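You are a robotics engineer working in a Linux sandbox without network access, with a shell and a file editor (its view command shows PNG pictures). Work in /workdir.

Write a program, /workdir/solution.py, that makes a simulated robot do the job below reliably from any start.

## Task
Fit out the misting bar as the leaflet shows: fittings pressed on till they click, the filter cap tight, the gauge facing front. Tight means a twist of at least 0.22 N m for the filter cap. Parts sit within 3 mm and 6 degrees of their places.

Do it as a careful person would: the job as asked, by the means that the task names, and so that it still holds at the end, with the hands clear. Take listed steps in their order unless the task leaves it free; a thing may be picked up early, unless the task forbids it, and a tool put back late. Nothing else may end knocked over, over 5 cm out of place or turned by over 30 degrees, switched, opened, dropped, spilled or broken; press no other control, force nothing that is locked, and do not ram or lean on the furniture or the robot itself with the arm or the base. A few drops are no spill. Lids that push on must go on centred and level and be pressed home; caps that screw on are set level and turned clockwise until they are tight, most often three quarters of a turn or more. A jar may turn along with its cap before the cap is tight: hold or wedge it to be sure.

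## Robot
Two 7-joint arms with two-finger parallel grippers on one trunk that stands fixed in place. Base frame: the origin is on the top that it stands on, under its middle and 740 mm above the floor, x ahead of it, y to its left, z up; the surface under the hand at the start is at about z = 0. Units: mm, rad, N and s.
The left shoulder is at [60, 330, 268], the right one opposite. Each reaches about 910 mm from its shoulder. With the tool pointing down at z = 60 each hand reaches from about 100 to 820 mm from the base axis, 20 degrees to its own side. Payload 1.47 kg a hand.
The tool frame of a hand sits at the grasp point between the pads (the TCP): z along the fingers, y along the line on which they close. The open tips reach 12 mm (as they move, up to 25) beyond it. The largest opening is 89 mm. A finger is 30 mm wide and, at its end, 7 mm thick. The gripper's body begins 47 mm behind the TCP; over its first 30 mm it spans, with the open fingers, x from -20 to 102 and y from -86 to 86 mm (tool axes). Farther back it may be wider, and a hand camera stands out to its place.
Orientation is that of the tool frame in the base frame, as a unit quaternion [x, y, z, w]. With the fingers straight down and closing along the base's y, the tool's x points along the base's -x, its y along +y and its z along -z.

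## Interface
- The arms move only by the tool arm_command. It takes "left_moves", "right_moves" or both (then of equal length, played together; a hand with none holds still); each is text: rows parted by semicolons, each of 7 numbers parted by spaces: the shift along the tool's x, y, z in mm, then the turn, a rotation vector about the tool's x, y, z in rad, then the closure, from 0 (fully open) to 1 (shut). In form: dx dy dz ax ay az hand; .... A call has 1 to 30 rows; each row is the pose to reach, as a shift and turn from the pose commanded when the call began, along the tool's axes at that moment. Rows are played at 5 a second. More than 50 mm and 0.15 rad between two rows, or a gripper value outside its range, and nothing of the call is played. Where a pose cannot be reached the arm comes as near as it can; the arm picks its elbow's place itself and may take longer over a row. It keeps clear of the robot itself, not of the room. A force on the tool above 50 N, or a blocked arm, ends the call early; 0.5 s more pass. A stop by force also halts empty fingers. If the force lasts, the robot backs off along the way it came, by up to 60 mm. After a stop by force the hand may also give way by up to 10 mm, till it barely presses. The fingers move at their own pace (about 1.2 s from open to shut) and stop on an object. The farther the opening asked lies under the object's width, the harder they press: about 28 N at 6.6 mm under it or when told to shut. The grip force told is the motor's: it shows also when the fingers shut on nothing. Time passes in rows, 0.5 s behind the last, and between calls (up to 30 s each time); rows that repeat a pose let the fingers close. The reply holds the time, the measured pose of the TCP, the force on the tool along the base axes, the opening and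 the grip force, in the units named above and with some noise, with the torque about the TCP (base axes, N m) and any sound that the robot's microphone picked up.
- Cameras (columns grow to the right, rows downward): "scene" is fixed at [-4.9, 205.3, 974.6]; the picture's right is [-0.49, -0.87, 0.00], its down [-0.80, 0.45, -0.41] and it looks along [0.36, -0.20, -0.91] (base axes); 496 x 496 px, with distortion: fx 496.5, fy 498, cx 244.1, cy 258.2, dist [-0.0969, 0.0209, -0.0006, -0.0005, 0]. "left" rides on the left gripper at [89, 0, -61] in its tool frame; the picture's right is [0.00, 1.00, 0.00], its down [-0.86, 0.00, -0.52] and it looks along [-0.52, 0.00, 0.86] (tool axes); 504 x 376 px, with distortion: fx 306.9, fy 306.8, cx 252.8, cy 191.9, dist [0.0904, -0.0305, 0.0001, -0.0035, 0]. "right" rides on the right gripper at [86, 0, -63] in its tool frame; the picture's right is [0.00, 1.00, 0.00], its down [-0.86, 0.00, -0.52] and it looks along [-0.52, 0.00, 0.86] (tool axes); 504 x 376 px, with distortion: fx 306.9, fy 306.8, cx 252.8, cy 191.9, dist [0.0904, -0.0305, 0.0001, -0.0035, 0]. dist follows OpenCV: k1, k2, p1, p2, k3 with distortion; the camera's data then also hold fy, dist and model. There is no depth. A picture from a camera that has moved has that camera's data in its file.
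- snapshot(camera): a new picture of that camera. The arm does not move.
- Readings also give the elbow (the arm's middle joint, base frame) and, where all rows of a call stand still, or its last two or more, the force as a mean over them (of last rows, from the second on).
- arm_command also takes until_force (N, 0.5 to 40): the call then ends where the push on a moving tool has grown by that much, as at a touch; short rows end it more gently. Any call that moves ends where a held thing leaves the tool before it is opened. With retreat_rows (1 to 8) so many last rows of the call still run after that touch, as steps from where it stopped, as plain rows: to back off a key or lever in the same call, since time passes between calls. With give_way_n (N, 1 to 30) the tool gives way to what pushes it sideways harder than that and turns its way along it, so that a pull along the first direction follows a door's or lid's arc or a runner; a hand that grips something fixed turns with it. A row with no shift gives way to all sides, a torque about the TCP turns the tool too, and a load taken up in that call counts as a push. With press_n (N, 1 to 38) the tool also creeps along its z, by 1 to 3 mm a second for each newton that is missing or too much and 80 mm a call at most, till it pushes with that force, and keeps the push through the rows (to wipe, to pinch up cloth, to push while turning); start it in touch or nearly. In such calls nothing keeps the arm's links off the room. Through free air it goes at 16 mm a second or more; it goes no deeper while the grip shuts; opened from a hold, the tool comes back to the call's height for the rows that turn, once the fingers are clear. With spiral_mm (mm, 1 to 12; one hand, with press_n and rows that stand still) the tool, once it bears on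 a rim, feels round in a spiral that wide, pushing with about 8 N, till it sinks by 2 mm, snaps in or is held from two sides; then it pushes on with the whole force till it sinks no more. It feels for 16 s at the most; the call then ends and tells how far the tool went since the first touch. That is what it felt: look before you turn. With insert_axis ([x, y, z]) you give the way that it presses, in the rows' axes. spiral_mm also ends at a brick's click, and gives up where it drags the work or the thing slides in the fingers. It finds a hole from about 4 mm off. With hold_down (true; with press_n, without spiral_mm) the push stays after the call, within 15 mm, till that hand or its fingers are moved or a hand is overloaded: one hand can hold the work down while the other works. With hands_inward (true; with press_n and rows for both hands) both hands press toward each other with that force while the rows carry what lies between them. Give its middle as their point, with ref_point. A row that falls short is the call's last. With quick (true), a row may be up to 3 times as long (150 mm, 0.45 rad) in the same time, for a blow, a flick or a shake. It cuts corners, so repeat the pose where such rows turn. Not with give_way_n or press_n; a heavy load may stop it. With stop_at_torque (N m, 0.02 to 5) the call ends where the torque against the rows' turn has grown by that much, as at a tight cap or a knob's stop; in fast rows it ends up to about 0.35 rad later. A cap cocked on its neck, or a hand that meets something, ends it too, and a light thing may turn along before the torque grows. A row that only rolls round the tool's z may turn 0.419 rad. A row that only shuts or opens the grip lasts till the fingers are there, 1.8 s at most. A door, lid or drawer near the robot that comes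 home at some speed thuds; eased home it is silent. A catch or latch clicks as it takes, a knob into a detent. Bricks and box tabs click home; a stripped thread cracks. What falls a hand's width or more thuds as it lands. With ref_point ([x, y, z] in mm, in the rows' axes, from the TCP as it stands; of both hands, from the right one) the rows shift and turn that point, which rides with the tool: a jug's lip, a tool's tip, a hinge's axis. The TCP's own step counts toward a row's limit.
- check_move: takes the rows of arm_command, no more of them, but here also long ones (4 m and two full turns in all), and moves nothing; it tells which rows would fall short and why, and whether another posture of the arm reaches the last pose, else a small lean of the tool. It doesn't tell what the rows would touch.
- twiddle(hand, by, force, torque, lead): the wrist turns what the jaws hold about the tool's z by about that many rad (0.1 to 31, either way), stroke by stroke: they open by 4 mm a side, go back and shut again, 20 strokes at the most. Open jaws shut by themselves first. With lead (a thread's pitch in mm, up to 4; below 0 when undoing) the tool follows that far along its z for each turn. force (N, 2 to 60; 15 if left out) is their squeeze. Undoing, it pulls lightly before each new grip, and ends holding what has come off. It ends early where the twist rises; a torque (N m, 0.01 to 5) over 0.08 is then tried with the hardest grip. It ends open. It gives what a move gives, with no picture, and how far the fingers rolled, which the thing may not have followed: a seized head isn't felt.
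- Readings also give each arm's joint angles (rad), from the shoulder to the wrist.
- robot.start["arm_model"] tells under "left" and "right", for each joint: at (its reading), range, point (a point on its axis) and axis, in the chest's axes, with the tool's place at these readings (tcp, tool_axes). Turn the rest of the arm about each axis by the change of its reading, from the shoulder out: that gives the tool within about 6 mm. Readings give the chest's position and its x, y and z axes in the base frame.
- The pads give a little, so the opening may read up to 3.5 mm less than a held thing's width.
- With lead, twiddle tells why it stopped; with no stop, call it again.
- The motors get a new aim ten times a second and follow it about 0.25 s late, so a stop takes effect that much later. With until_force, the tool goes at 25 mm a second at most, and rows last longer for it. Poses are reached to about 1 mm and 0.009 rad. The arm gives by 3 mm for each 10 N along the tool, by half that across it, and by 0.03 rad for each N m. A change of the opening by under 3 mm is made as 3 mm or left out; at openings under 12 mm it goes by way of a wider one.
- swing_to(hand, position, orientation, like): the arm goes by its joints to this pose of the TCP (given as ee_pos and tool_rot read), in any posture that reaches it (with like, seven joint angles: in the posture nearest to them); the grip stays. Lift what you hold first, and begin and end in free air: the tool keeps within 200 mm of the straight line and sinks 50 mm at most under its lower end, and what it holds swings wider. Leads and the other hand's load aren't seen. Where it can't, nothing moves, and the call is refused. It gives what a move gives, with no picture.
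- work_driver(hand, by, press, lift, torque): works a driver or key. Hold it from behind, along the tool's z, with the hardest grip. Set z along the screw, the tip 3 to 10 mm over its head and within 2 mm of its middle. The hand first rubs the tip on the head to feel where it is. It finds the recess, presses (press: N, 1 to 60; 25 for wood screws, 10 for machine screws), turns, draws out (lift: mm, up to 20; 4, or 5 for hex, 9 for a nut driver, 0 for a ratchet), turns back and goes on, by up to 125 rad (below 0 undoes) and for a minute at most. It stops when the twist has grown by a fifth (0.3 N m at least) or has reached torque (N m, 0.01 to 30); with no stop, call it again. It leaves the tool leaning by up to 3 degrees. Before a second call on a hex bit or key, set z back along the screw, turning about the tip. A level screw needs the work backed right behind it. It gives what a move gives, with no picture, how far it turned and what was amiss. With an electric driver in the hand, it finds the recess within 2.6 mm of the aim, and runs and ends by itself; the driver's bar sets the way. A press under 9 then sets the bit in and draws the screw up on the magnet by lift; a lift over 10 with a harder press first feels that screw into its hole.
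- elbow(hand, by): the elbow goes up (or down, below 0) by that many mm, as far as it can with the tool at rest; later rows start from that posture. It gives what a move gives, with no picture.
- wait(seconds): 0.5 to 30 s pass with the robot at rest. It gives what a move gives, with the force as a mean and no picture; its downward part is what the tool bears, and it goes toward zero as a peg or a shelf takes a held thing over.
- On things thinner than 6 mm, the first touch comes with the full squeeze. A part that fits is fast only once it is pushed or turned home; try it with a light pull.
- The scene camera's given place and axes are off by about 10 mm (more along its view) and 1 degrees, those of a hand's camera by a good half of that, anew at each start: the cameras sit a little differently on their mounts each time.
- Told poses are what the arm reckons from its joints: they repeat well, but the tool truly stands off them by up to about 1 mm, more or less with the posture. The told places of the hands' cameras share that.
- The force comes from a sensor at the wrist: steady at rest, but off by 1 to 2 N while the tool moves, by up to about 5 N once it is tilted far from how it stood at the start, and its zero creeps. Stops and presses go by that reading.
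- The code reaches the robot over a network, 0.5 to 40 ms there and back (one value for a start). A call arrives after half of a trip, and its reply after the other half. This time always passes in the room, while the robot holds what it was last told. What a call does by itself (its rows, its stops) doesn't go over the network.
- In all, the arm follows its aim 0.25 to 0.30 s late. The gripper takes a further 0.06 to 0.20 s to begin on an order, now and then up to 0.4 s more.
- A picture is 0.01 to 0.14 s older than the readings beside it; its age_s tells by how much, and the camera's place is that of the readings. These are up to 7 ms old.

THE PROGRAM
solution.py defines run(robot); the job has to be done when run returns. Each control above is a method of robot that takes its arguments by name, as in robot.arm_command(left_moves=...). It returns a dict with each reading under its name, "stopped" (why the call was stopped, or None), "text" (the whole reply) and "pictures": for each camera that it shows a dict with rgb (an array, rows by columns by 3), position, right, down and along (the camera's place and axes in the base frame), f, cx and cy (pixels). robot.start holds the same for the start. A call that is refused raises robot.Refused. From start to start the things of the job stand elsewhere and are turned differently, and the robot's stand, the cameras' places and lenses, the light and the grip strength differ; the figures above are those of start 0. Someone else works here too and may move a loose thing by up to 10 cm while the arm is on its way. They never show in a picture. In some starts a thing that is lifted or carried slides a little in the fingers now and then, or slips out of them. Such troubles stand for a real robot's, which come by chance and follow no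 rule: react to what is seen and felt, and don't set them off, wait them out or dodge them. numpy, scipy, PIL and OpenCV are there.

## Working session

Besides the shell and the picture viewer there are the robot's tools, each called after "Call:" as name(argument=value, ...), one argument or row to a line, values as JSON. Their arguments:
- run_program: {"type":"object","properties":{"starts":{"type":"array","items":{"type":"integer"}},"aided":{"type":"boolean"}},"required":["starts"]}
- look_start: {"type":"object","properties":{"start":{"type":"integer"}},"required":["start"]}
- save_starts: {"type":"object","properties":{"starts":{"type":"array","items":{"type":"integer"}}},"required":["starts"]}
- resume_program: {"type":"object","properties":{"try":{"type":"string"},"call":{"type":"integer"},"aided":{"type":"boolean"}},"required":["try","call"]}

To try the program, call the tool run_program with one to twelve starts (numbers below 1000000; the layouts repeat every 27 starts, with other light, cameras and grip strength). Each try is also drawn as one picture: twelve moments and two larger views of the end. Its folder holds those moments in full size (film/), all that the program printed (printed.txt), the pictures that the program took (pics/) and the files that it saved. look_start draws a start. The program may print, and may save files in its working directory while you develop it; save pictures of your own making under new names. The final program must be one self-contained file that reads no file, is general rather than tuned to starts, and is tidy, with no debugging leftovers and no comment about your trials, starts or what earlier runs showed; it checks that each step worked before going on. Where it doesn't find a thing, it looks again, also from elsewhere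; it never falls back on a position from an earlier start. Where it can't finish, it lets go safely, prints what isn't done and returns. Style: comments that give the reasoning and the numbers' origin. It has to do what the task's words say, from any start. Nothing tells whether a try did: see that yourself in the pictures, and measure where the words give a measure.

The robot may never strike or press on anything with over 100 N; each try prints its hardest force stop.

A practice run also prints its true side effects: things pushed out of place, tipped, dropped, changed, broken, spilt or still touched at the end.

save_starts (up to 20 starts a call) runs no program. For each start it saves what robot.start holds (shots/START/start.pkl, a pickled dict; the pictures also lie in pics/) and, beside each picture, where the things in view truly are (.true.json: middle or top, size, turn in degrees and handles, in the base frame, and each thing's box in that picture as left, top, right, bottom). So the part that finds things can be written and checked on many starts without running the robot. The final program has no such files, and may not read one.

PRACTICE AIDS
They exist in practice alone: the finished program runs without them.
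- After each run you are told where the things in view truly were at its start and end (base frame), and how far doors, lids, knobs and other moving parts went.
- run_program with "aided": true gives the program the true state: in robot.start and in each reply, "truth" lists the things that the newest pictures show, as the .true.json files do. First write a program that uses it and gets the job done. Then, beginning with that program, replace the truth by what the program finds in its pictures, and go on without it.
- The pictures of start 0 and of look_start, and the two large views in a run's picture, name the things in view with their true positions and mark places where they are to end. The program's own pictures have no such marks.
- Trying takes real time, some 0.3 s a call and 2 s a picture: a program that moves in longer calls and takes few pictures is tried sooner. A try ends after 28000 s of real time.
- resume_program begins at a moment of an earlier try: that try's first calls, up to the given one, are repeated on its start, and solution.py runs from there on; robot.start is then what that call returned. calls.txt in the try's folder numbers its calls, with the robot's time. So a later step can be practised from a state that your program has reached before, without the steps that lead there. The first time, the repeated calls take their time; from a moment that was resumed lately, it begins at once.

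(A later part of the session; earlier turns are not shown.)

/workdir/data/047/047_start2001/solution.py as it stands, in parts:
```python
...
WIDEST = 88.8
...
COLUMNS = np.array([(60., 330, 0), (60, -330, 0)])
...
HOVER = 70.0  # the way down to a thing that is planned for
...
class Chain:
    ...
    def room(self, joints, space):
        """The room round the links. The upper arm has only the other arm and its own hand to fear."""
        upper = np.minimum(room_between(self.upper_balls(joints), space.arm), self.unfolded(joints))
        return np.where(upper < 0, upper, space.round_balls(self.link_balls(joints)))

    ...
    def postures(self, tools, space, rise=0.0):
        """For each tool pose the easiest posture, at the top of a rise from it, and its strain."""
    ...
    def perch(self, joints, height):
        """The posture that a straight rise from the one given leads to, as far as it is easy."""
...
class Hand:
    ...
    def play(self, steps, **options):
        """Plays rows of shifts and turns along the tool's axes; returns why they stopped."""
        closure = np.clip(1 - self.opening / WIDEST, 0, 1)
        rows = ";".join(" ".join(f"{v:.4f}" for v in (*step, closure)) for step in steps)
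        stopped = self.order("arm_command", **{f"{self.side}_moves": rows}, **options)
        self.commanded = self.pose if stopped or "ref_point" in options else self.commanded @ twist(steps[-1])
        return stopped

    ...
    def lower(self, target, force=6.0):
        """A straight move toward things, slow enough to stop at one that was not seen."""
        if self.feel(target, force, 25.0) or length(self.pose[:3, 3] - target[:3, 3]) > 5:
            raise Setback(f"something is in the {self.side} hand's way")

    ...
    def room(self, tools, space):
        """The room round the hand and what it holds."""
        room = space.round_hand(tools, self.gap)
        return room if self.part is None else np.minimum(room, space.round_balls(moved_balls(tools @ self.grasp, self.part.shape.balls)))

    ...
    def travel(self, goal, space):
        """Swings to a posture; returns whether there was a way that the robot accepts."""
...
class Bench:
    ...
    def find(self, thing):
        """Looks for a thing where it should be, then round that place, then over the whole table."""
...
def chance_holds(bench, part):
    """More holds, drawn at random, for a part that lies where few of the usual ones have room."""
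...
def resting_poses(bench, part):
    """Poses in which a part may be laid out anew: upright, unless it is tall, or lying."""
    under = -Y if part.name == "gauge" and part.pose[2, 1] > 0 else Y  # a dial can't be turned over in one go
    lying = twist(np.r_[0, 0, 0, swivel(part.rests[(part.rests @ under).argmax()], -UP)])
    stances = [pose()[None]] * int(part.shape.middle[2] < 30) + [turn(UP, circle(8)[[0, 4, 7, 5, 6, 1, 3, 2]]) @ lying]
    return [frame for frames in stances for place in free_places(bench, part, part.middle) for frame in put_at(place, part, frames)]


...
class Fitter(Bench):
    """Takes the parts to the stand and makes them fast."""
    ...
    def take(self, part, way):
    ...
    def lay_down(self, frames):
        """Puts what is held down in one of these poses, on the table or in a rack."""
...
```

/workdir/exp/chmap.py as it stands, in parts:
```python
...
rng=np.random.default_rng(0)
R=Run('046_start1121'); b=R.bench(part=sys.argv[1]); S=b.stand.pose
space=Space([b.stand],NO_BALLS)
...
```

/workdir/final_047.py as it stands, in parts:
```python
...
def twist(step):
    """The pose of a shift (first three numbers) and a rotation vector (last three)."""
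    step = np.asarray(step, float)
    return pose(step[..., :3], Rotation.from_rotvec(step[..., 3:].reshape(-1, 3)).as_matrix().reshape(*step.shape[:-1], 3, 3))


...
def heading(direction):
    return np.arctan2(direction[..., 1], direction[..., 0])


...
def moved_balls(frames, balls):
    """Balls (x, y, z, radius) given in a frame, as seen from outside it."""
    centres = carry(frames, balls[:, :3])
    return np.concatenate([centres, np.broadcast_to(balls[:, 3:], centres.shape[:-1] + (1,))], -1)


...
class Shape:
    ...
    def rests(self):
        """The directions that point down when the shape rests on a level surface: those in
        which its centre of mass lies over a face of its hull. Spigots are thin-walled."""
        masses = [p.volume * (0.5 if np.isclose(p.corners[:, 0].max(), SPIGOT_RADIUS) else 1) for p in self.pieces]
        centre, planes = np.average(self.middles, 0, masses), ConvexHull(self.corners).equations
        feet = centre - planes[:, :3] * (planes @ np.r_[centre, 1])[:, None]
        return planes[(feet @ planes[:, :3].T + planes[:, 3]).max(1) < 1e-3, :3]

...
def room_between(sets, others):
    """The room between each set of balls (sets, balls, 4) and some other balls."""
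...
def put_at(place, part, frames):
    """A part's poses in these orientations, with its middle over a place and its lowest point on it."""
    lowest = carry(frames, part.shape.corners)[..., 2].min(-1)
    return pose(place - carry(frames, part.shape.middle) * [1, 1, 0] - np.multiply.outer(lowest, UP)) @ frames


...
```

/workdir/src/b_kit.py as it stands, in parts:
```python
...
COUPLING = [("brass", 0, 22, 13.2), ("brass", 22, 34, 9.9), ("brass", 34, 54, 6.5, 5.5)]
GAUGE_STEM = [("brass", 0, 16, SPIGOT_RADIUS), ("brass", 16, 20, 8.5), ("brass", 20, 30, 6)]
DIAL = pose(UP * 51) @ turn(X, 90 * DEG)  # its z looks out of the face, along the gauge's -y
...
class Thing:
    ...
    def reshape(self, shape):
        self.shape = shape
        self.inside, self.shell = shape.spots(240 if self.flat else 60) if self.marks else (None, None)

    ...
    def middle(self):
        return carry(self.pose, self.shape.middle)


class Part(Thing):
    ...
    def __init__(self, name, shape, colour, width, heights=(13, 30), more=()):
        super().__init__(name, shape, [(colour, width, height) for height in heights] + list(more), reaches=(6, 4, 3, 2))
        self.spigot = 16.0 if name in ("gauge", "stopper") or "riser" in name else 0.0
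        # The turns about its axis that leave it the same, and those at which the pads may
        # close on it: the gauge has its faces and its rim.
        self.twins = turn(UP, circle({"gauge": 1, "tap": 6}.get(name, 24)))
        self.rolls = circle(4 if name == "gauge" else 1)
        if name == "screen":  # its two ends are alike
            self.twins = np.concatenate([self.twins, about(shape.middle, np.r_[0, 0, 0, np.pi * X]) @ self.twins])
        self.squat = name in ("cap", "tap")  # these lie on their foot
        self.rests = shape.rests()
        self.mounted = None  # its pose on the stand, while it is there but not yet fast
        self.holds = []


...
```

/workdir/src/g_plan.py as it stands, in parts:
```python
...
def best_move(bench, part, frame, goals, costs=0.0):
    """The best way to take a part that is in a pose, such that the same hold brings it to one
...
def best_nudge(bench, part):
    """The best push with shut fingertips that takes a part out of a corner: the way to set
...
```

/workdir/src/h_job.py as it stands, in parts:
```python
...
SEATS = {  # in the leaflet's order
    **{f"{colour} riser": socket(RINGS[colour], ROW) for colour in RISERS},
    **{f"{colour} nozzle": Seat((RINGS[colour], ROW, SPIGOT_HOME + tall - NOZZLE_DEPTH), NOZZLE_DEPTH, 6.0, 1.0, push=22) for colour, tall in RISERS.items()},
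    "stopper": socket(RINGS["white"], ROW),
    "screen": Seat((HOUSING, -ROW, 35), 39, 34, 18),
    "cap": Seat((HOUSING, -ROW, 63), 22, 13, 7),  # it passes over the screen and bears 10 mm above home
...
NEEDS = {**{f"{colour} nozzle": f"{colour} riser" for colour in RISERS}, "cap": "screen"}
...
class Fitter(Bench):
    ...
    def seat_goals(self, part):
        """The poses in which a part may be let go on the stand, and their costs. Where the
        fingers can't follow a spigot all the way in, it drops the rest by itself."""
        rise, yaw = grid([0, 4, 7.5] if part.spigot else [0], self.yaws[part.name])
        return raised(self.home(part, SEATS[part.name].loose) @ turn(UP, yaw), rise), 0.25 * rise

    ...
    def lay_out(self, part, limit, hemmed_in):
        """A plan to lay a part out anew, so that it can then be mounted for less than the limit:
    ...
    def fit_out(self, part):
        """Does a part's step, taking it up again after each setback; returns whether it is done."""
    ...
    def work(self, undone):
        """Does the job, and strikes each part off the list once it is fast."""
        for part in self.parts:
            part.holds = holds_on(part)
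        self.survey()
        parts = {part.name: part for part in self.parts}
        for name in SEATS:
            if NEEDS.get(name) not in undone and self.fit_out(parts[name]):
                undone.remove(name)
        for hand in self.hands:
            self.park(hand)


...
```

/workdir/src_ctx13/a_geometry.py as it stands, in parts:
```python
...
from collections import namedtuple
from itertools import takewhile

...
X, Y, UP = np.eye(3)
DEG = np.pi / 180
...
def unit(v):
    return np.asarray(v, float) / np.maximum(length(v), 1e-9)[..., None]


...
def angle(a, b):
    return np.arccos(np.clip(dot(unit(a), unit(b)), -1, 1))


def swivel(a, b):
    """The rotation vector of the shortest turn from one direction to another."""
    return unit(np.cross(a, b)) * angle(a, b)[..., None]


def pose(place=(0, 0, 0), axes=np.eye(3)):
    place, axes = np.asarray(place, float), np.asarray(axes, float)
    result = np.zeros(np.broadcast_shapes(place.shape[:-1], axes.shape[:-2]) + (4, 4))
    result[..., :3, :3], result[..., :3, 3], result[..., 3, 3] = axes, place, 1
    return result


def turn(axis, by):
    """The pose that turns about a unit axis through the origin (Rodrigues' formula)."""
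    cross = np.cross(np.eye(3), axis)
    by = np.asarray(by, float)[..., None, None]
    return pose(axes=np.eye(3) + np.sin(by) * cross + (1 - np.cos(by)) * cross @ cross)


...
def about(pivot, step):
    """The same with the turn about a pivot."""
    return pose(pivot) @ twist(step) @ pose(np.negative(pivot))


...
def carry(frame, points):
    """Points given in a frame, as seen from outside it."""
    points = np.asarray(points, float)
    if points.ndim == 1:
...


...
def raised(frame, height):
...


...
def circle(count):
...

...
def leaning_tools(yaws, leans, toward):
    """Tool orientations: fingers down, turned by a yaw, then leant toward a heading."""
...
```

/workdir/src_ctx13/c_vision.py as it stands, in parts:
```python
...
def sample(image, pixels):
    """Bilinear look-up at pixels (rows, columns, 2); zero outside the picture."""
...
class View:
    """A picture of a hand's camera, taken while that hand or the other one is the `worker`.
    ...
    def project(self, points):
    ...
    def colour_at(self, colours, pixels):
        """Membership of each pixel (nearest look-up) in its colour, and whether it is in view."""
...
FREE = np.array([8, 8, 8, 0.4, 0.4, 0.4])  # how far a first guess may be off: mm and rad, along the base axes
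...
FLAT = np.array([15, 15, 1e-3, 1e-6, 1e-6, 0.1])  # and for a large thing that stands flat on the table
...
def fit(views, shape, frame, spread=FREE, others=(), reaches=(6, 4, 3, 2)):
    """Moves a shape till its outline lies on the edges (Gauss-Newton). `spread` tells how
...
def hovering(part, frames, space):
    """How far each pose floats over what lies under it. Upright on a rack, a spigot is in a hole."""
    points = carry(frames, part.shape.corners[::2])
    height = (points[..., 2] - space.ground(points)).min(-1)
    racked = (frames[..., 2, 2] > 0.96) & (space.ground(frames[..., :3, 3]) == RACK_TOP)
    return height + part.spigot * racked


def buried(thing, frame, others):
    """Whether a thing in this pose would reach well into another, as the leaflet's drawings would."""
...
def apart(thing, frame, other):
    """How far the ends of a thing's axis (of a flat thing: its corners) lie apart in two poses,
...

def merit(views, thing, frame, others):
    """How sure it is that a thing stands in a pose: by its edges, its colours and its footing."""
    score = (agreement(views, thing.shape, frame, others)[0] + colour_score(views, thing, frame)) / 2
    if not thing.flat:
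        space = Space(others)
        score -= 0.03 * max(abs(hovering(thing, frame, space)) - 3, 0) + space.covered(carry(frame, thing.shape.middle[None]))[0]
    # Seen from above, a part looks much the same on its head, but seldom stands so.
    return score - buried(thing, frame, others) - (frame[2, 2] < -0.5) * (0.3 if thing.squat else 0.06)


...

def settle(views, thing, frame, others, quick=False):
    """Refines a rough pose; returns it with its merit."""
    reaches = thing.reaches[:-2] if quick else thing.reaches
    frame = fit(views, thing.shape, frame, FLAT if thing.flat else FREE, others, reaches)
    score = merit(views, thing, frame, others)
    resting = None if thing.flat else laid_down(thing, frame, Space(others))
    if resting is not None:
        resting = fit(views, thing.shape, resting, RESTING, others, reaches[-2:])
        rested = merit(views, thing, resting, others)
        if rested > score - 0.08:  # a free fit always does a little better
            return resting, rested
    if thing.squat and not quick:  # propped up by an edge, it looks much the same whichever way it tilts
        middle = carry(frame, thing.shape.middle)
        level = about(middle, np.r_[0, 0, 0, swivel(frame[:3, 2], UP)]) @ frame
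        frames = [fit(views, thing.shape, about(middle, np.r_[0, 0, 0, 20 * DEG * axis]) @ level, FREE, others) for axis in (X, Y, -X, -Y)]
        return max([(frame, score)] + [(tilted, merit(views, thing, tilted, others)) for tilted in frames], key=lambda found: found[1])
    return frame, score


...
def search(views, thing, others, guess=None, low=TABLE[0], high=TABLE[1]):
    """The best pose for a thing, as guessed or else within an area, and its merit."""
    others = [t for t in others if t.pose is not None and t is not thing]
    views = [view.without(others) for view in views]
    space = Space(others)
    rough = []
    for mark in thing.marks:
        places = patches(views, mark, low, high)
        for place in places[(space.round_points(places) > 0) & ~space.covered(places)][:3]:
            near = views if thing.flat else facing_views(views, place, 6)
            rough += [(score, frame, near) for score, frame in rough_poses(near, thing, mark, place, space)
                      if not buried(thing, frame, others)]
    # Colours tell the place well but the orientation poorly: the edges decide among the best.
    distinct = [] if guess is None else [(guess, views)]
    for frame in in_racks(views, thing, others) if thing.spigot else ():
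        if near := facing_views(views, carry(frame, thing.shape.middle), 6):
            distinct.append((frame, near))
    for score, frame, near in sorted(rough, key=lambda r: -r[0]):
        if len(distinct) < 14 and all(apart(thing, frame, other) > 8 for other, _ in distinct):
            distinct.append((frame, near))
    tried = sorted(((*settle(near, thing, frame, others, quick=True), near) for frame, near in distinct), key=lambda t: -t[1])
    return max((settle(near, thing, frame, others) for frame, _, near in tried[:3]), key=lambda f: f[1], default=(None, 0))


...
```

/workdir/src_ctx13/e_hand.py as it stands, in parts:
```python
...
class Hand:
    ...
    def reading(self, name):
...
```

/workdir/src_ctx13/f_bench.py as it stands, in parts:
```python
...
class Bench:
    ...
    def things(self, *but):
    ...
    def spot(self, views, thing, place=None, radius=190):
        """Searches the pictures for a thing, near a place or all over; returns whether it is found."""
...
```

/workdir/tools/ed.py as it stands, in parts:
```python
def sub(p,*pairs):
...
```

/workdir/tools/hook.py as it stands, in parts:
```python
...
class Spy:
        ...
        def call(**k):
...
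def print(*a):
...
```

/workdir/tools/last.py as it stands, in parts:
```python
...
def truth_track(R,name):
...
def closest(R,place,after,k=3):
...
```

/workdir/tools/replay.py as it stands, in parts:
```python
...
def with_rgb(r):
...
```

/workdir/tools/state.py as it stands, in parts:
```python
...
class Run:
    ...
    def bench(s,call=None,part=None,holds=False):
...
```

```bash
cd /workdir; sed -n 1,32p src/a_geometry.py; python3 - <<'E'
exec(open('tools/ed.py').read())
sub('b_kit.py',
('''        self.squat = name in ("cap", "tap")  # these lie on their foot''','''        self.squat = name in HOLLOWS  # these mostly lie on their foot'''),
('''GAUGE_STEM =''','''HOLLOWS = {"cap": (14, 22.3), "tap": (1.8, 9)}  # the radii of a ring within the foot's hollow and of one on its rim
GAUGE_STEM ='''))
sub('c_vision.py',
('''    """How far each pose floats over what lies under it. Upright on a rack, a spigot is in a hole."""''',
 '''    """How far each pose floats over what lies under it. Upright on a rack, a spigot may be in a hole."""'''),
('''    return height + part.spigot * racked
''','''    return height + part.spigot * (racked & (height < -part.spigot / 2))
'''),
('''(frame[2, 2] < -0.5) * (0.3 if thing.squat else 0.06)''','''0.06 * (frame[2, 2] < -0.5)'''),
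('''def settle(views''','''def right_way_round(views, part, frame):
    """A squat part has much the same outline on its head. But the hollow in its foot is at
    least 30 % darker than the rim round it, while its top varies by about 10 %."""
    poses = frame, frame @ about(part.shape.middle, np.r_[0, 0, 0, np.pi * X])
    rings = turn(UP, circle(16))[:, :3, 0] * np.reshape(HOLLOWS[part.name], (2, 1, 1))
    vote = 0.01 * (frame[2, 2] + 0.5)  # where neither end shows, it is taken not to be on its head
    for view, (sign, foot) in product(views, zip((1, -1), poses)):
        pixels = view.project(carry(foot, rings))
        if unit(foot[:3, 3] - view.eye) @ foot[:3, 2] > 0.55 and view.colour_at(0, pixels)[1].all():
            hollow, rim = np.log(sample(view.rgb, pixels).max(-1) + 8)
            vote += sign * (np.median(rim - hollow) - 0.25)
    return poses[int(vote < 0)]


def settle(views'''),
('''    frame = fit(views, thing.shape, frame, FLAT if thing.flat else FREE, others, reaches)
''','''    frame = fit(views, thing.shape, frame, FLAT if thing.flat else FREE, others, reaches)
    if thing.squat:
        frame = right_way_round(views, thing, frame)
'''),
('''swivel(frame[:3, 2], UP)]) @ frame''','''swivel(frame[:3, 2], np.sign(frame[2, 2]) * UP)]) @ frame'''),
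('''            distinct.append((frame, near))
    tried =''','''            distinct.append((frame, near))
            if thing.spigot and hovering(thing, raised(frame, thing.spigot), space) < 1:  # or it stands beside the hole
                distinct.append((raised(frame, thing.spigot), near))
    tried ='''))
sub('a_geometry.py',('from itertools import takewhile','from itertools import product, takewhile'))
sub('h_job.py',
('''        for name in SEATS:
            if NEEDS.get(name) not in undone and self.fit_out(parts[name]):
                undone.remove(name)
''','''        for last_chance in (False, True):  # what failed in its turn may have room once the other parts are gone
            for name in list(undone):
                if NEEDS.get(name) not in undone and self.fit_out(parts[name]):
                    undone.remove(name)
                    if last_chance:
                        print(f"{name}: fitted later than the leaflet has it")
'''))
E
cat > exp/flip3.py <<'E'
exec(open('/workdir/tools/last.py').read())
import time
for run,name,ns in (('1120','tap',(435,436,437)),('1122','cap',(393,394,395))):
    R=Run('046_start'+run); views=[R.view(n) for n in ns]; b=R.bench(R.snaps[ns[-1]-1]+1,holds=True); b.floor=0; p=R.P[name]
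    t=[x for x in truth_track(R,name) if x[0]<=ns[-1]][-1]
    for guess in (p.pose,None):
        p.pose=guess; print(name,b.spot(views,p,t[2],60),p.middle.round(1),p.pose[:3,2].round(2),t[2],merit(views,p,p.pose,b.things(p)).round(2))
    for k in range(3):
        t0=time.time(); way=best_move(b,p,p.pose,*b.seat_goals(p))
        if way: print('  mount',way.cost,angle((way.frame@way.hold.tool)[:3,2],-UP)/DEG); break
        plan=b.lay_out(p,np.inf,k==0)
        if not plan: print('  none'); break
        print('  lay out',plan[0].cost,angle((plan[0].frame@plan[0].hold.tool)[:3,2],-UP)/DEG,'to',plan[1][0][:3,2:].T.round(1),f'{time.time()-t0:.0f}s'); p.pose=plan[1][0]
R=Run('046_start1118'); T=truth_track(R,'gauge'); t=T[-1]; ns=closest(R,t[2],t[1]-150,3); print(t,ns)
views=[R.view(n) for n in ns]; b=R.bench(R.snaps[max(ns)-1]+1); p=R.P['gauge']; p.pose=None
for k in range(3):
    p.pose=None; print(b.spot(views,p,t[2],190), p.pose is not None and (p.middle.round(1),p.pose[:3,2].round(2),merit(views,p,p.pose,b.things(p)).round(2)))
E
time python3 exp/flip3.py
```

```text
"""Fits out the misting bar in the leaflet's order: risers, nozzles, end stopper, filter screen,
filter cap, hose coupling, tap grip and gauge.

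1. Survey. Both hand cameras look the table over and are calibrated on the stand. Each part is
   located by laying the outline of its model on the pictures.
2. Taking. A hold is planned that suits the part both as it lies and on its seat, with room for
   the hand and the arm. A part that lies badly is first laid out anew.
3. Seating. The other hand's camera measures the held part over its seat. It is then lowered by
   touch and let go.
4. Making fast. Push fits are pressed with the shut fingertips till they click, the cap is
   turned till the twist is well over 0.22 N m, and the gauge is turned to the front first.

Every step is checked by picture, touch, opening or sound. When a check fails, the hand is freed,
the things concerned are looked for again, and the step is taken up anew.

Units are mm, rad and N; places are in the base frame unless a comment says otherwise.
"""
import copy
from collections import namedtuple
from itertools import takewhile

import cv2
import numpy as np
from scipy import ndimage
from scipy.optimize import least_squares
from scipy.spatial import ConvexHull
from scipy.spatial.transform import Rotation

# --------------------------------------------------------------------------------------
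# Geometry. A pose is a 4 x 4 matrix; every helper also takes stacks of them.
# --------------------------------------------------------------------------------------

tap True [303.2 264.9  16.4] [ 0.  0. -1.] [303. 265.  17.] 0.75
tap True [303.2 264.9  16.4] [ 0.  0. -1.] [303. 265.  17.] 0.75
  lay out 1.6820663881512508 5.95679456337596 to [[  0.   0.  -1.]
 [290. 100.  22.]] 81s
  lay out 4.183956525966943 59.99327298838792 to [[ -0.5  -0.9   0. ]
 [309.  271.9  23.2]] 85s
  mount 6.478459355070084 59.99999999999999
cap True [ 122.9 -108.2   14.7] [-0.01  0.    1.  ] [ 122. -108.   13.] 0.82
cap True [ 123.1 -108.1   12.3] [-0.  0. -1.] [ 122. -108.   13.] 0.71
  lay out 3.165298972624402 60.0021087832605 to [[  1.   -0.1   0. ]
 [247.1 -78.3  24. ]] 50s
  mount 2.5394643822919765 45.48810020080036
(566, 2084, array([ 375., -110.,   63.]), 0, -106.0) [566, 530, 528]
True (array([ 373.7, -109.8,   62.1]), array([0., 0., 1.]), np.float64(0.42))
True (array([ 373.7, -109.9,   62.1]), array([0., 0., 1.]), np.float64(0.43))
True (array([ 373.7, -109.8,   62.1]), array([0., 0., 1.]), np.float64(0.42))
real	3m51.427s
user	5m2.809s
sys	0m30.393s
```

```bash
cd /workdir; python3 - <<'E'
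exec(open('tools/ed.py').read())
sub('c_vision.py',
(('def right_way_round(views','def settle(views'),''),
('def merit(views','''def end_for_end(part, frame):
    return frame @ about(part.shape.middle, np.r_[0, 0, 0, np.pi * X])


def wrong_way_round(views, part, frame):
    """A squat part has much the same outline on its head. But the hollow in its foot is at
    least 30 % darker than the rim round it, while its top varies by about 10 %."""
    rings = turn(UP, circle(16))[:, :3, 0] * np.reshape(HOLLOWS[part.name], (2, 1, 1))
    vote = 0.01 * (frame[2, 2] + 0.5)  # where neither end shows, it is taken not to be on its head
    for view, (sign, foot) in product(views, ((1, frame), (-1, end_for_end(part, frame)))):
        pixels = view.project(carry(foot, rings))
        if unit(foot[:3, 3] - view.eye) @ foot[:3, 2] > 0.55 and view.colour_at(0, pixels)[1].all():
            hollow, rim = np.log(sample(view.rgb, pixels).max(-1) + 8)
            vote += sign * (np.median(rim - hollow) - 0.25)
    return vote < 0


def merit(views'''),
('''    # Seen from above, a part looks much the same on its head, but seldom stands so.
    return score - buried(thing, frame, others) - 0.06 * (frame[2, 2] < -0.5)
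''','''    # Seen from above, a tall part too looks much the same on its head, but seldom stands so.
    score -= 0.3 * wrong_way_round(views, thing, frame) if thing.squat else 0.06 * (frame[2, 2] < -0.5)
    return score - buried(thing, frame, others)
'''),
('''    if thing.squat:
        frame = right_way_round(views, thing, frame)
''','''    if thing.squat and wrong_way_round(views, thing, frame):
        frame = end_for_end(thing, frame)
'''))
E
cat > exp/flip4.py <<'E'
exec(open('/workdir/tools/last.py').read())
for run,name,ns in (('1120','tap',(435,436,437)),('1122','cap',(393,394,395))):
    R=Run('046_start'+run); views=[R.view(n) for n in ns]; b=R.bench(R.snaps[ns[-1]-1]+1); b.floor=0; p=R.P[name]
    t=[x for x in truth_track(R,name) if x[0]<=ns[-1]][-1]; g=p.pose
    for guess in (g,g,None,None):
        p.pose=guess; print(name,b.spot(views,p,t[2],60),p.middle.round(1),p.pose[:3,2].round(2),t[2],merit(views,p,p.pose,b.things(p)).round(2))
# the survey of other runs
for d in sorted(glob.glob('/workdir/data/046/*')):
    R=Run(d); c=R.states['green riser']['call']; b=R.bench(part='green riser'); ns=[n for n,i in enumerate(R.snaps) if i<c][:24]
    views=[]
    for n in ns:
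        side=R.log[R.snaps[n]][1]['camera']; h=b.hands[side=='right']; b.link.reply=R.reading(R.snaps[n]); views.append(View(with_rgb(R.log[R.snaps[n]][2])['pictures'][side],h,h))
    out=[]
    for name in HOLLOWS:
        p=R.P[name]; was=p.pose; p.pose=None; ok=b.spot(views,p); out.append(f'{name} {ok} up {p.pose[2,2]:.2f} was {was[2,2]:.2f} d {apart(p,p.pose,was):.1f}' if ok else name+' LOST')
    print(d[-4:],*out,flush=True)
E
time python3 exp/flip4.py
```

```text
tap True [303.2 264.9  16.4] [ 0.  0. -1.] [303. 265.  17.] 0.81
tap True [303.2 264.9  16.4] [ 0.  0. -1.] [303. 265.  17.] 0.81
tap True [303.2 264.9  16.4] [ 0.  0. -1.] [303. 265.  17.] 0.8
tap True [303.2 264.9  16.4] [ 0.  0. -1.] [303. 265.  17.] 0.8
cap True [ 123.  -108.1   12.2] [-0.  0. -1.] [ 122. -108.   13.] 0.78
cap True [ 123.  -108.1   12.2] [-0.  0. -1.] [ 122. -108.   13.] 0.79
cap True [ 123.  -108.2   11.6] [-0.01  0.   -1.  ] [ 122. -108.   13.] 0.78
cap True [ 123.  -108.1   12.2] [-0.  0. -1.] [ 122. -108.   13.] 0.78
1112 cap True up 1.00 was 1.00 d 0.1 tap True up 1.00 was 1.00 d 0.0
1114 cap True up 1.00 was 1.00 d 0.0 tap True up 0.93 was 0.91 d 0.9
1115 cap True up 1.00 was 1.00 d 0.8 tap True up 1.00 was 1.00 d 0.8
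1116 cap True up 1.00 was 1.00 d 1.0 tap True up 1.00 was 1.00 d 0.2
1117 cap True up 1.00 was 1.00 d 0.1 tap True up 1.00 was 1.00 d 0.1
1118 cap True up 1.00 was 1.00 d 0.0 tap True up 0.93 was 0.93 d 0.4
1119 cap True up 1.00 was 1.00 d 0.0 tap True up 1.00 was 1.00 d 0.0
1120 cap True up 1.00 was 1.00 d 0.0 tap True up 0.91 was 0.87 d 1.6
1121 cap True up 1.00 was 1.00 d 0.0 tap True up 1.00 was 1.00 d 0.3
1122 cap True up 1.00 was 1.00 d 0.0 tap True up 1.00 was 1.00 d 0.3
1123 cap True up 1.00 was 1.00 d 0.0 tap True up 1.00 was 1.00 d 1.3
1124 cap True up 1.00 was 1.00 d 0.0 tap True up 0.99 was 1.00 d 2.6
real	0m46.111s
user	0m45.911s
sys	0m0.304s
```

```bash
cd /workdir; ls -l --time-style=+%H:%M final_047.py runs/047_start200*/printed.txt runs/047_start200*/pics/000_left.png; cat > exp/c2001.py <<'E'
exec(open('/workdir/tools/last.py').read())
import time
R=Run('046_start1121'); b=R.bench(part='yellow nozzle',holds=True); b.floor=0
for p in b.parts:
    if p.name not in('yellow nozzle','coupling'): p.pose=None
b.stand.pose=pose((270,61,0))@turn(UP,168*DEG); b.boards[0].pose=pose((310,290,0)); b.leaflet.pose=pose((480,0,0))
def lie(p,xy,head):
    lying=twist(np.r_[0,0,0,swivel(p.rests[(p.rests@Y).argmax()],-UP)]); f=turn(UP,head*DEG-heading(lying[:3,2]))@lying; p.pose=put_at(np.r_[xy,0.],p,f)
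n,c=R.P['yellow nozzle'],R.P['coupling']; lie(n,(176,295),74); lie(c,(166,335),72)
print(room_between(moved_balls(n.pose,n.shape.balls)[None],moved_balls(c.pose,c.shape.balls)))
t0=time.time(); print('way',best_move(b,n,n.pose,*b.seat_goals(n)) is not None,time.time()-t0)
for p in (n,c):
    t0=time.time(); plan=b.lay_out(p,np.inf,True); print(p.name,plan and (plan[0].cost,plan[1][0][:3,3]),time.time()-t0)
plan=best_nudge(b,n); print(plan and (plan[0].cost,plan[1]))
c.pose=None; print('alone',best_move(b,n,n.pose,*b.seat_goals(n)) is not None)
E
time python3 exp/c2001.py; cat tools/hook.py | head -70
```

```text
-rw-r--r-- 1 agent agent 135638 18:55 final_047.py
-rw-r--r-- 1 agent agent 272402 00:00 runs/047_start2000/pics/000_left.png
-rw-r--r-- 1 agent agent     31 19:26 runs/047_start2000/printed.txt
-rw-r--r-- 1 agent agent 207910 00:00 runs/047_start2001/pics/000_left.png
-rw-r--r-- 1 agent agent    555 19:53 runs/047_start2001/printed.txt


# ======== development tracing (not part of the final program)
import pickle as _pickle, time as _time, traceback as _tb
_LOG, _DEPTH, _OUT, _T = [], [0], open("trace.txt", "w"), [0.0]
_NAMES = {'cap': 'filter cap', 'tap': 'tap grip', 'coupling': 'hose coupling', 'gauge': 'pressure gauge', 'screen': 'filter screen', 'stopper': 'end stopper', 'stand': 'misting bar stand', 'leaflet': 'leaflet'}
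for _c in ('red', 'green', 'yellow'):
    _NAMES[_c + ' riser'] = _c + ' riser pipe'; _NAMES[_c + ' nozzle'] = _c + ' mist nozzle'
_TRUTH, _BENCH = {}, []
def _v(a, n=1): return "[" + " ".join(f"{x:.{n}f}" for x in np.ravel(a)) + "]"
def _say(s):
    _OUT.write(f"{len(_LOG):4d} t{_T[0]:6.1f} c{_time.process_time():5.0f} " + "  " * _DEPTH[0] + s + "\n"); _OUT.flush()
def _short(a):
    if isinstance(a, Thing): return a.name
    if isinstance(a, Hand): return a.side
    if isinstance(a, Way):
        t = a.frame @ a.hold.tool
        return f"<{a.hand.side[0]} c{a.cost:.1f} phi{angle(a.hold.tool[:3,2],-UP)/DEG:.0f} lean{angle(t[:3,2],-UP)/DEG:.0f}{'u' if t[2,0]>0 else 'd'} w{a.hold.width:.0f} o{a.opening:.0f} h{a.hold.cost:.1f} q{_v(a.joints)}>"
    if isinstance(a, (bool, np.bool_, str)) or a is None: return str(a)
    if isinstance(a, (int, float)): return f"{a:.2f}"
    if isinstance(a, np.ndarray) and a.shape == (4, 4): return "@" + _v(a[:3, 3])
    if isinstance(a, np.ndarray) and a.size <= 7: return _v(a)
    if isinstance(a, (list, tuple)) and len(a) < 13: return "(" + ",".join(map(_short, a)) + ")"
    return "."
def _err(thing, frame):
    t = _TRUTH.get(_NAMES.get(thing.name))
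    if frame is None or t is None: return ""
    if thing.name == 'stand': return f" err{_v(frame[:2,3]-t['centre'][:2])} yaw{(heading(frame[:3,0])/DEG-t['yaw']+180)%360-180:.1f}"
    if thing.flat: return ""
    return f" err{_v(carry(frame,thing.shape.middle)-t['centre'])} tilt {angle(frame[:3,2],UP)/DEG:.1f}/{t.get('tilt')}"
def _state(b):
    h = b.hand
    return dict(corr={x.side: x.correction.copy() for x in b.hands}, held=h.part and (h.part.name, h.grasp.copy(), tuple(h.hold)), hand=h.side, floor=b.floor,
                casts={x.side: np.median(x.casts, 0) if x.casts else None for x in b.hands}, opening={x.side: x.opening for x in b.hands},
                poses={t.name: None if t.pose is None else t.pose.copy() for t in (b.stand, b.leaflet, *b.parts)}, done=dict(_DONE),
                mounted={t.name: None if t.mounted is None else t.mounted.copy() for t in b.parts},
                boards=[(None if t.pose is None else t.pose.copy(), t.shape.slabs[1][2][1] * 2) for t in b.boards])
def _keep(f):
    def fit_out(self, part):
        _STATES[part.name] = dict(_state(self), call=len(_LOG), clutter=self.clutter[0].shape.balls, mount={x.side: x.mount for x in self.hands})
        _pickle.dump(_STATES, open("states.pkl", "wb"))
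        r = f(self, part)
        if r: _DONE[part.name] = part.mounted.copy()
        return r
    return fit_out
_STATES, _DONE = {}, {}
Fitter.fit_out = _keep(Fitter.fit_out)
_init = Fitter.__init__
def _init2(self, robot):
    _init(self, robot); _BENCH[:] = [self]
Fitter.__init__ = _init2
class Spy:
    def __init__(s, robot): s._r, s.start, s.Refused = robot, robot.start, robot.Refused
    def __getattr__(s, name):
        f = getattr(s._r, name)
        def call(**k):
            try: r = f(**k)
            except s.Refused as e:
                _LOG.append((name, k, str(e))); _say(f"!! {name} refused: {e}"); raise
            _LOG.append((name, k, {**r, 'pictures': {c: {n: v for n, v in p.items() if n != 'rgb'} for c, p in (r.get('pictures') or {}).items()}}))
            _T[0] = r.get('t', _T[0])
            if name == 'snapshot':
                if _BENCH: _LOG[-1][2]['state'] = _state(_BENCH[0])
                tr = r.get('truth') or []
                for t in (tr.get('things', []) if isinstance(tr, dict) else tr): _TRUTH[t['name']] = t
                _say(f". snapshot #{sum(l[0]=='snapshot' for l in _LOG)} {k['camera']}")
            elif name != 'check_move':
                h = k.get('hand') or ('left' if 'left_moves' in k else 'right')
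                rows = k.get(h + '_moves', '').split(';')
                opt = {n: v for n, v in k.items() if n not in ('left_moves', 'right_moves', 'hand', 'position', 'orientation', 'like', 'insert_axis')}Traceback (most recent call last):
  File "/workdir/exp/c2001.py", line 3, in <module>
    R=Run('046_start1121'); b=R.bench(part='yellow nozzle',holds=True); b.floor=0
                              ~~~~~~~^^^^^^^^^^^^^^^^^^^^^^^^^^^^^^^^^
  File "<string>", line 21, in bench
KeyError: 'yellow nozzle'

real	0m0.892s
user	0m0.954s
sys	0m0.079s
```

```bash
cd /workdir; sed -i "s/R=Run('046_start1121'); b=R.bench(part='yellow nozzle'/R=Run('046_start1119'); b=R.bench(part='yellow nozzle'/" exp/c2001.py; time python3 exp/c2001.py; sed -n 70,200p tools/hook.py
```

```text
[-0.33]
way False 1.6675975322723389
yellow nozzle None 2.8769307136535645
coupling (np.float64(4.301351188451783), array([256.48, -68.23,  13.09])) 19.838430643081665
(np.float64(-5.655268071777693), array([-25.88, -96.59,   0.  ]))
alone False
                opt = {n: v for n, v in k.items() if n not in ('left_moves', 'right_moves', 'hand', 'position', 'orientation', 'like', 'insert_axis')}
                _say(f". {name[:5]} {h[0]} n{len(rows)} {opt or ''} p{_v(r[h+'_ee_pos'])} f{_v(r[h+'_contact_force'])} tz{r[h+'_wrist_torque'][2]:.2f} g{r[h+'_finger_gap']:.1f}"
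                     + (f" q{_v(r[h+'_joint angles'])}" if name == 'swing_to' else "") + (f" STOP {r['stopped']}" if r.get('stopped') else "") + (f" HEARD {r['heard']}" if r.get('heard') else ""))
            return r
        return call
def _trace(cls, names):
    for name in names.split():
        if not hasattr(cls, name): continue
        def wrap(f, name=name):
            def g(self, *a, **k):
                _say(f"{name}({', '.join(map(_short, a))})"); _DEPTH[0] += 1
                try: r = f(self, *a, **k)
                except Exception as e:
                    _DEPTH[0] -= 1; _say(f"{name} XX {type(e).__name__}: {e}"); raise
                _DEPTH[0] -= 1
                extra = ""
                if name == 'find': a = (0, a[0])
                if name in ('spot', 'still_there', 'find'): extra = _err(a[1], a[1].pose) + (" at" + _v(a[1].middle, 0) if a[1].pose is not None else "")
                if name == 'sight_load': extra = _err(self.hand.part, self.hand.pose @ self.hand.grasp) if self.hand.part else ''
                if r is not None or extra: _say(f"{name} -> {_short(r)}{extra}")
                return r
            return g
        setattr(cls, name, wrap(getattr(cls, name)))
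_trace(Fitter, "survey adjust_camera spot find still_there take sight_load start_thread in_seat bring_over let_go lay_down insert lay_out mount touch_top press grip_to_turn come_over screw_on read_dial face_front recover seated fit_out inspect set_down free_hand catch_up")
def _watch(name, show):
    f = globals()[name]
    def g(*a):
        r = f(*a); _say(f"{name}: {show(a, r)}"); return r
    globals()[name] = g
_watch('locate_load', lambda a, r: f"views {len(a[0])} score {r[1]:.2f} foot{_v(r[0][:3,3]-a[2][:3,3])} tilt {angle(r[0][:3,2],a[2][:3,2])/DEG:.1f} each{_v([agreement([v],a[1].shape,r[0])[0] for v in a[0]],2)} doubt {doubt(a[0],a[1].shape,r[0]):.2f}")
_print = print
def print(*a):
    _say("PRINT " + " ".join(map(str, a))); _print(*a)
_run = run
def run(robot):
    try: _run(Spy(robot))
    except BaseException:
        _say(_tb.format_exc()); raise
    finally:
        _pickle.dump(({**robot.start, 'pictures': {c: {n: v for n, v in p.items() if n != 'rgb'} for c, p in robot.start['pictures'].items()}}, _LOG), open("log.pkl", "wb"))
real	0m32.959s
user	0m31.841s
sys	0m1.715s
```

```bash
cd /workdir; cat > tools/drop2.py <<'E'


# ======== practice only: puts parts into awkward places, to exercise the recovery
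import os as _os
_DROP = dict(rng=None, seen=set(), invert=False)
def _rng():
    if _DROP['rng'] is None:
        _DROP['rng'] = np.random.default_rng(int.from_bytes(_os.urandom(4), 'big'))
    return _DROP['rng']
_insert, _mount, _wrong = Fitter.insert, Fitter.mount, wrong_way_round
def wrong_way_round(views, part, frame):
    if not _DROP['invert']:
        return _wrong(views, part, frame)
    return not _wrong(views, part, frame) if abs(frame[2, 2]) > 0.7 else False
def _awkward_insert(self, part):
    rng, hand = _rng(), self.hand
    first = part.name not in _DROP['seen']
    _DROP['seen'].add(part.name)
    if first and rng.random() < 0.3:
        for _ in range(12):
            column, r, a = COLUMNS[rng.integers(2)], rng.uniform(85, 125), rng.uniform(-90, 90) * DEG
            tools = leaning_tools(circle(12), np.array([17, 34, 50]) * DEG, circle(8)).copy()
            loads = tools @ hand.grasp
            tools[:, :3, 3] += column + [r * np.cos(a), r * np.sin(a), 0] - carry(loads, part.shape.middle) * [1, 1, 0]
            tools[:, 2, 3] += rng.uniform(25, 70) - carry(loads, part.shape.corners)[..., 2].min(-1)
            space = self.space(hand)
            tools = tools[hand.room(tools, space) > 6]
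            if not len(tools): continue
            joints, strain = hand.chain.postures(tools, space, HOVER)
            k = strain.argmin()
            if np.isfinite(strain[k]) and hand.travel(hand.chain.perch(joints[k], 80), space):
                hand.lower(tools[k])
                wide = np.clip(1 - (hand.hold.width + 10) / WIDEST, 0, 1)
                self.link.call("arm_command", **{f"{hand.side}_moves": ";".join([f"0 0 0 0 0 0 {wide:.3f}"] * 5 + ["0 0 0 0 0 0 1"])})
                print(f"[dropped {part.name} at {hand.pose[:3, 3].round()}]")
                hand.play(np.zeros((1, 6)))
                break
    return _insert(self, part)
def _flipping_mount(self, part):
    if part.squat and (part.name, 'flip') not in _DROP['seen']:
        _DROP['seen'].add((part.name, 'flip'))
        if _rng().random() < 0.4:
            _DROP['seen'].add(part.name)
            _DROP['invert'], part.pose = True, end_for_end(part, part.pose)
            try:
                for k in range(4):
                    if part.pose[2, 2] > 0.9: break
                    if abs(part.pose[2, 2]) < 0.5:
                        rests = [r for r in resting_poses(self, part) if r[2, 2] > 0.9]
                        part.holds += chance_holds(self, part)
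                        plan = next(((w, r @ part.twins) for r in rests if (w := best_move(self, part, part.pose, r @ part.twins))), None)
                    else:
                        plan = self.lay_out(part, np.inf, True)
                    if not plan: break
                    self.take(part, plan[0]); self.lay_down(plan[1])
            finally:
                _DROP['invert'] = False
                if self.hand.part is part:
                    self.hand.grasp = end_for_end(part, self.hand.grasp)
            self.find(part)
            print(f"[flipped {part.name}: up {part.pose[2, 2]:.2f}]")
    return _mount(self, part)
Fitter.insert, Fitter.mount = _awkward_insert, _flipping_mount
E
sed -i 's/free_hand catch_up")/free_hand catch_up nudge")/' tools/hook.py; tools/build.sh dev tools/drop2.py; python3 -m pyflakes solution.py 2>/dev/null | head; grep -n "def leaning_tools" -A8 src/a_geometry.py
```

```text
2806 solution.py
172:def leaning_tools(yaws, leans, toward):
173-    """Tool orientations: fingers down, turned by a yaw, then leant toward a heading."""
174-    yaw, lean, way = grid(yaws, leans, toward)
175-    keep = (lean > 0) | (way == way[0])
176-    yaw, lean, way = yaw[keep], lean[keep], way[keep]
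177-    return turn(UP, way) @ turn(Y, lean) @ turn(UP, yaw - way) @ FINGERS_DOWN
```

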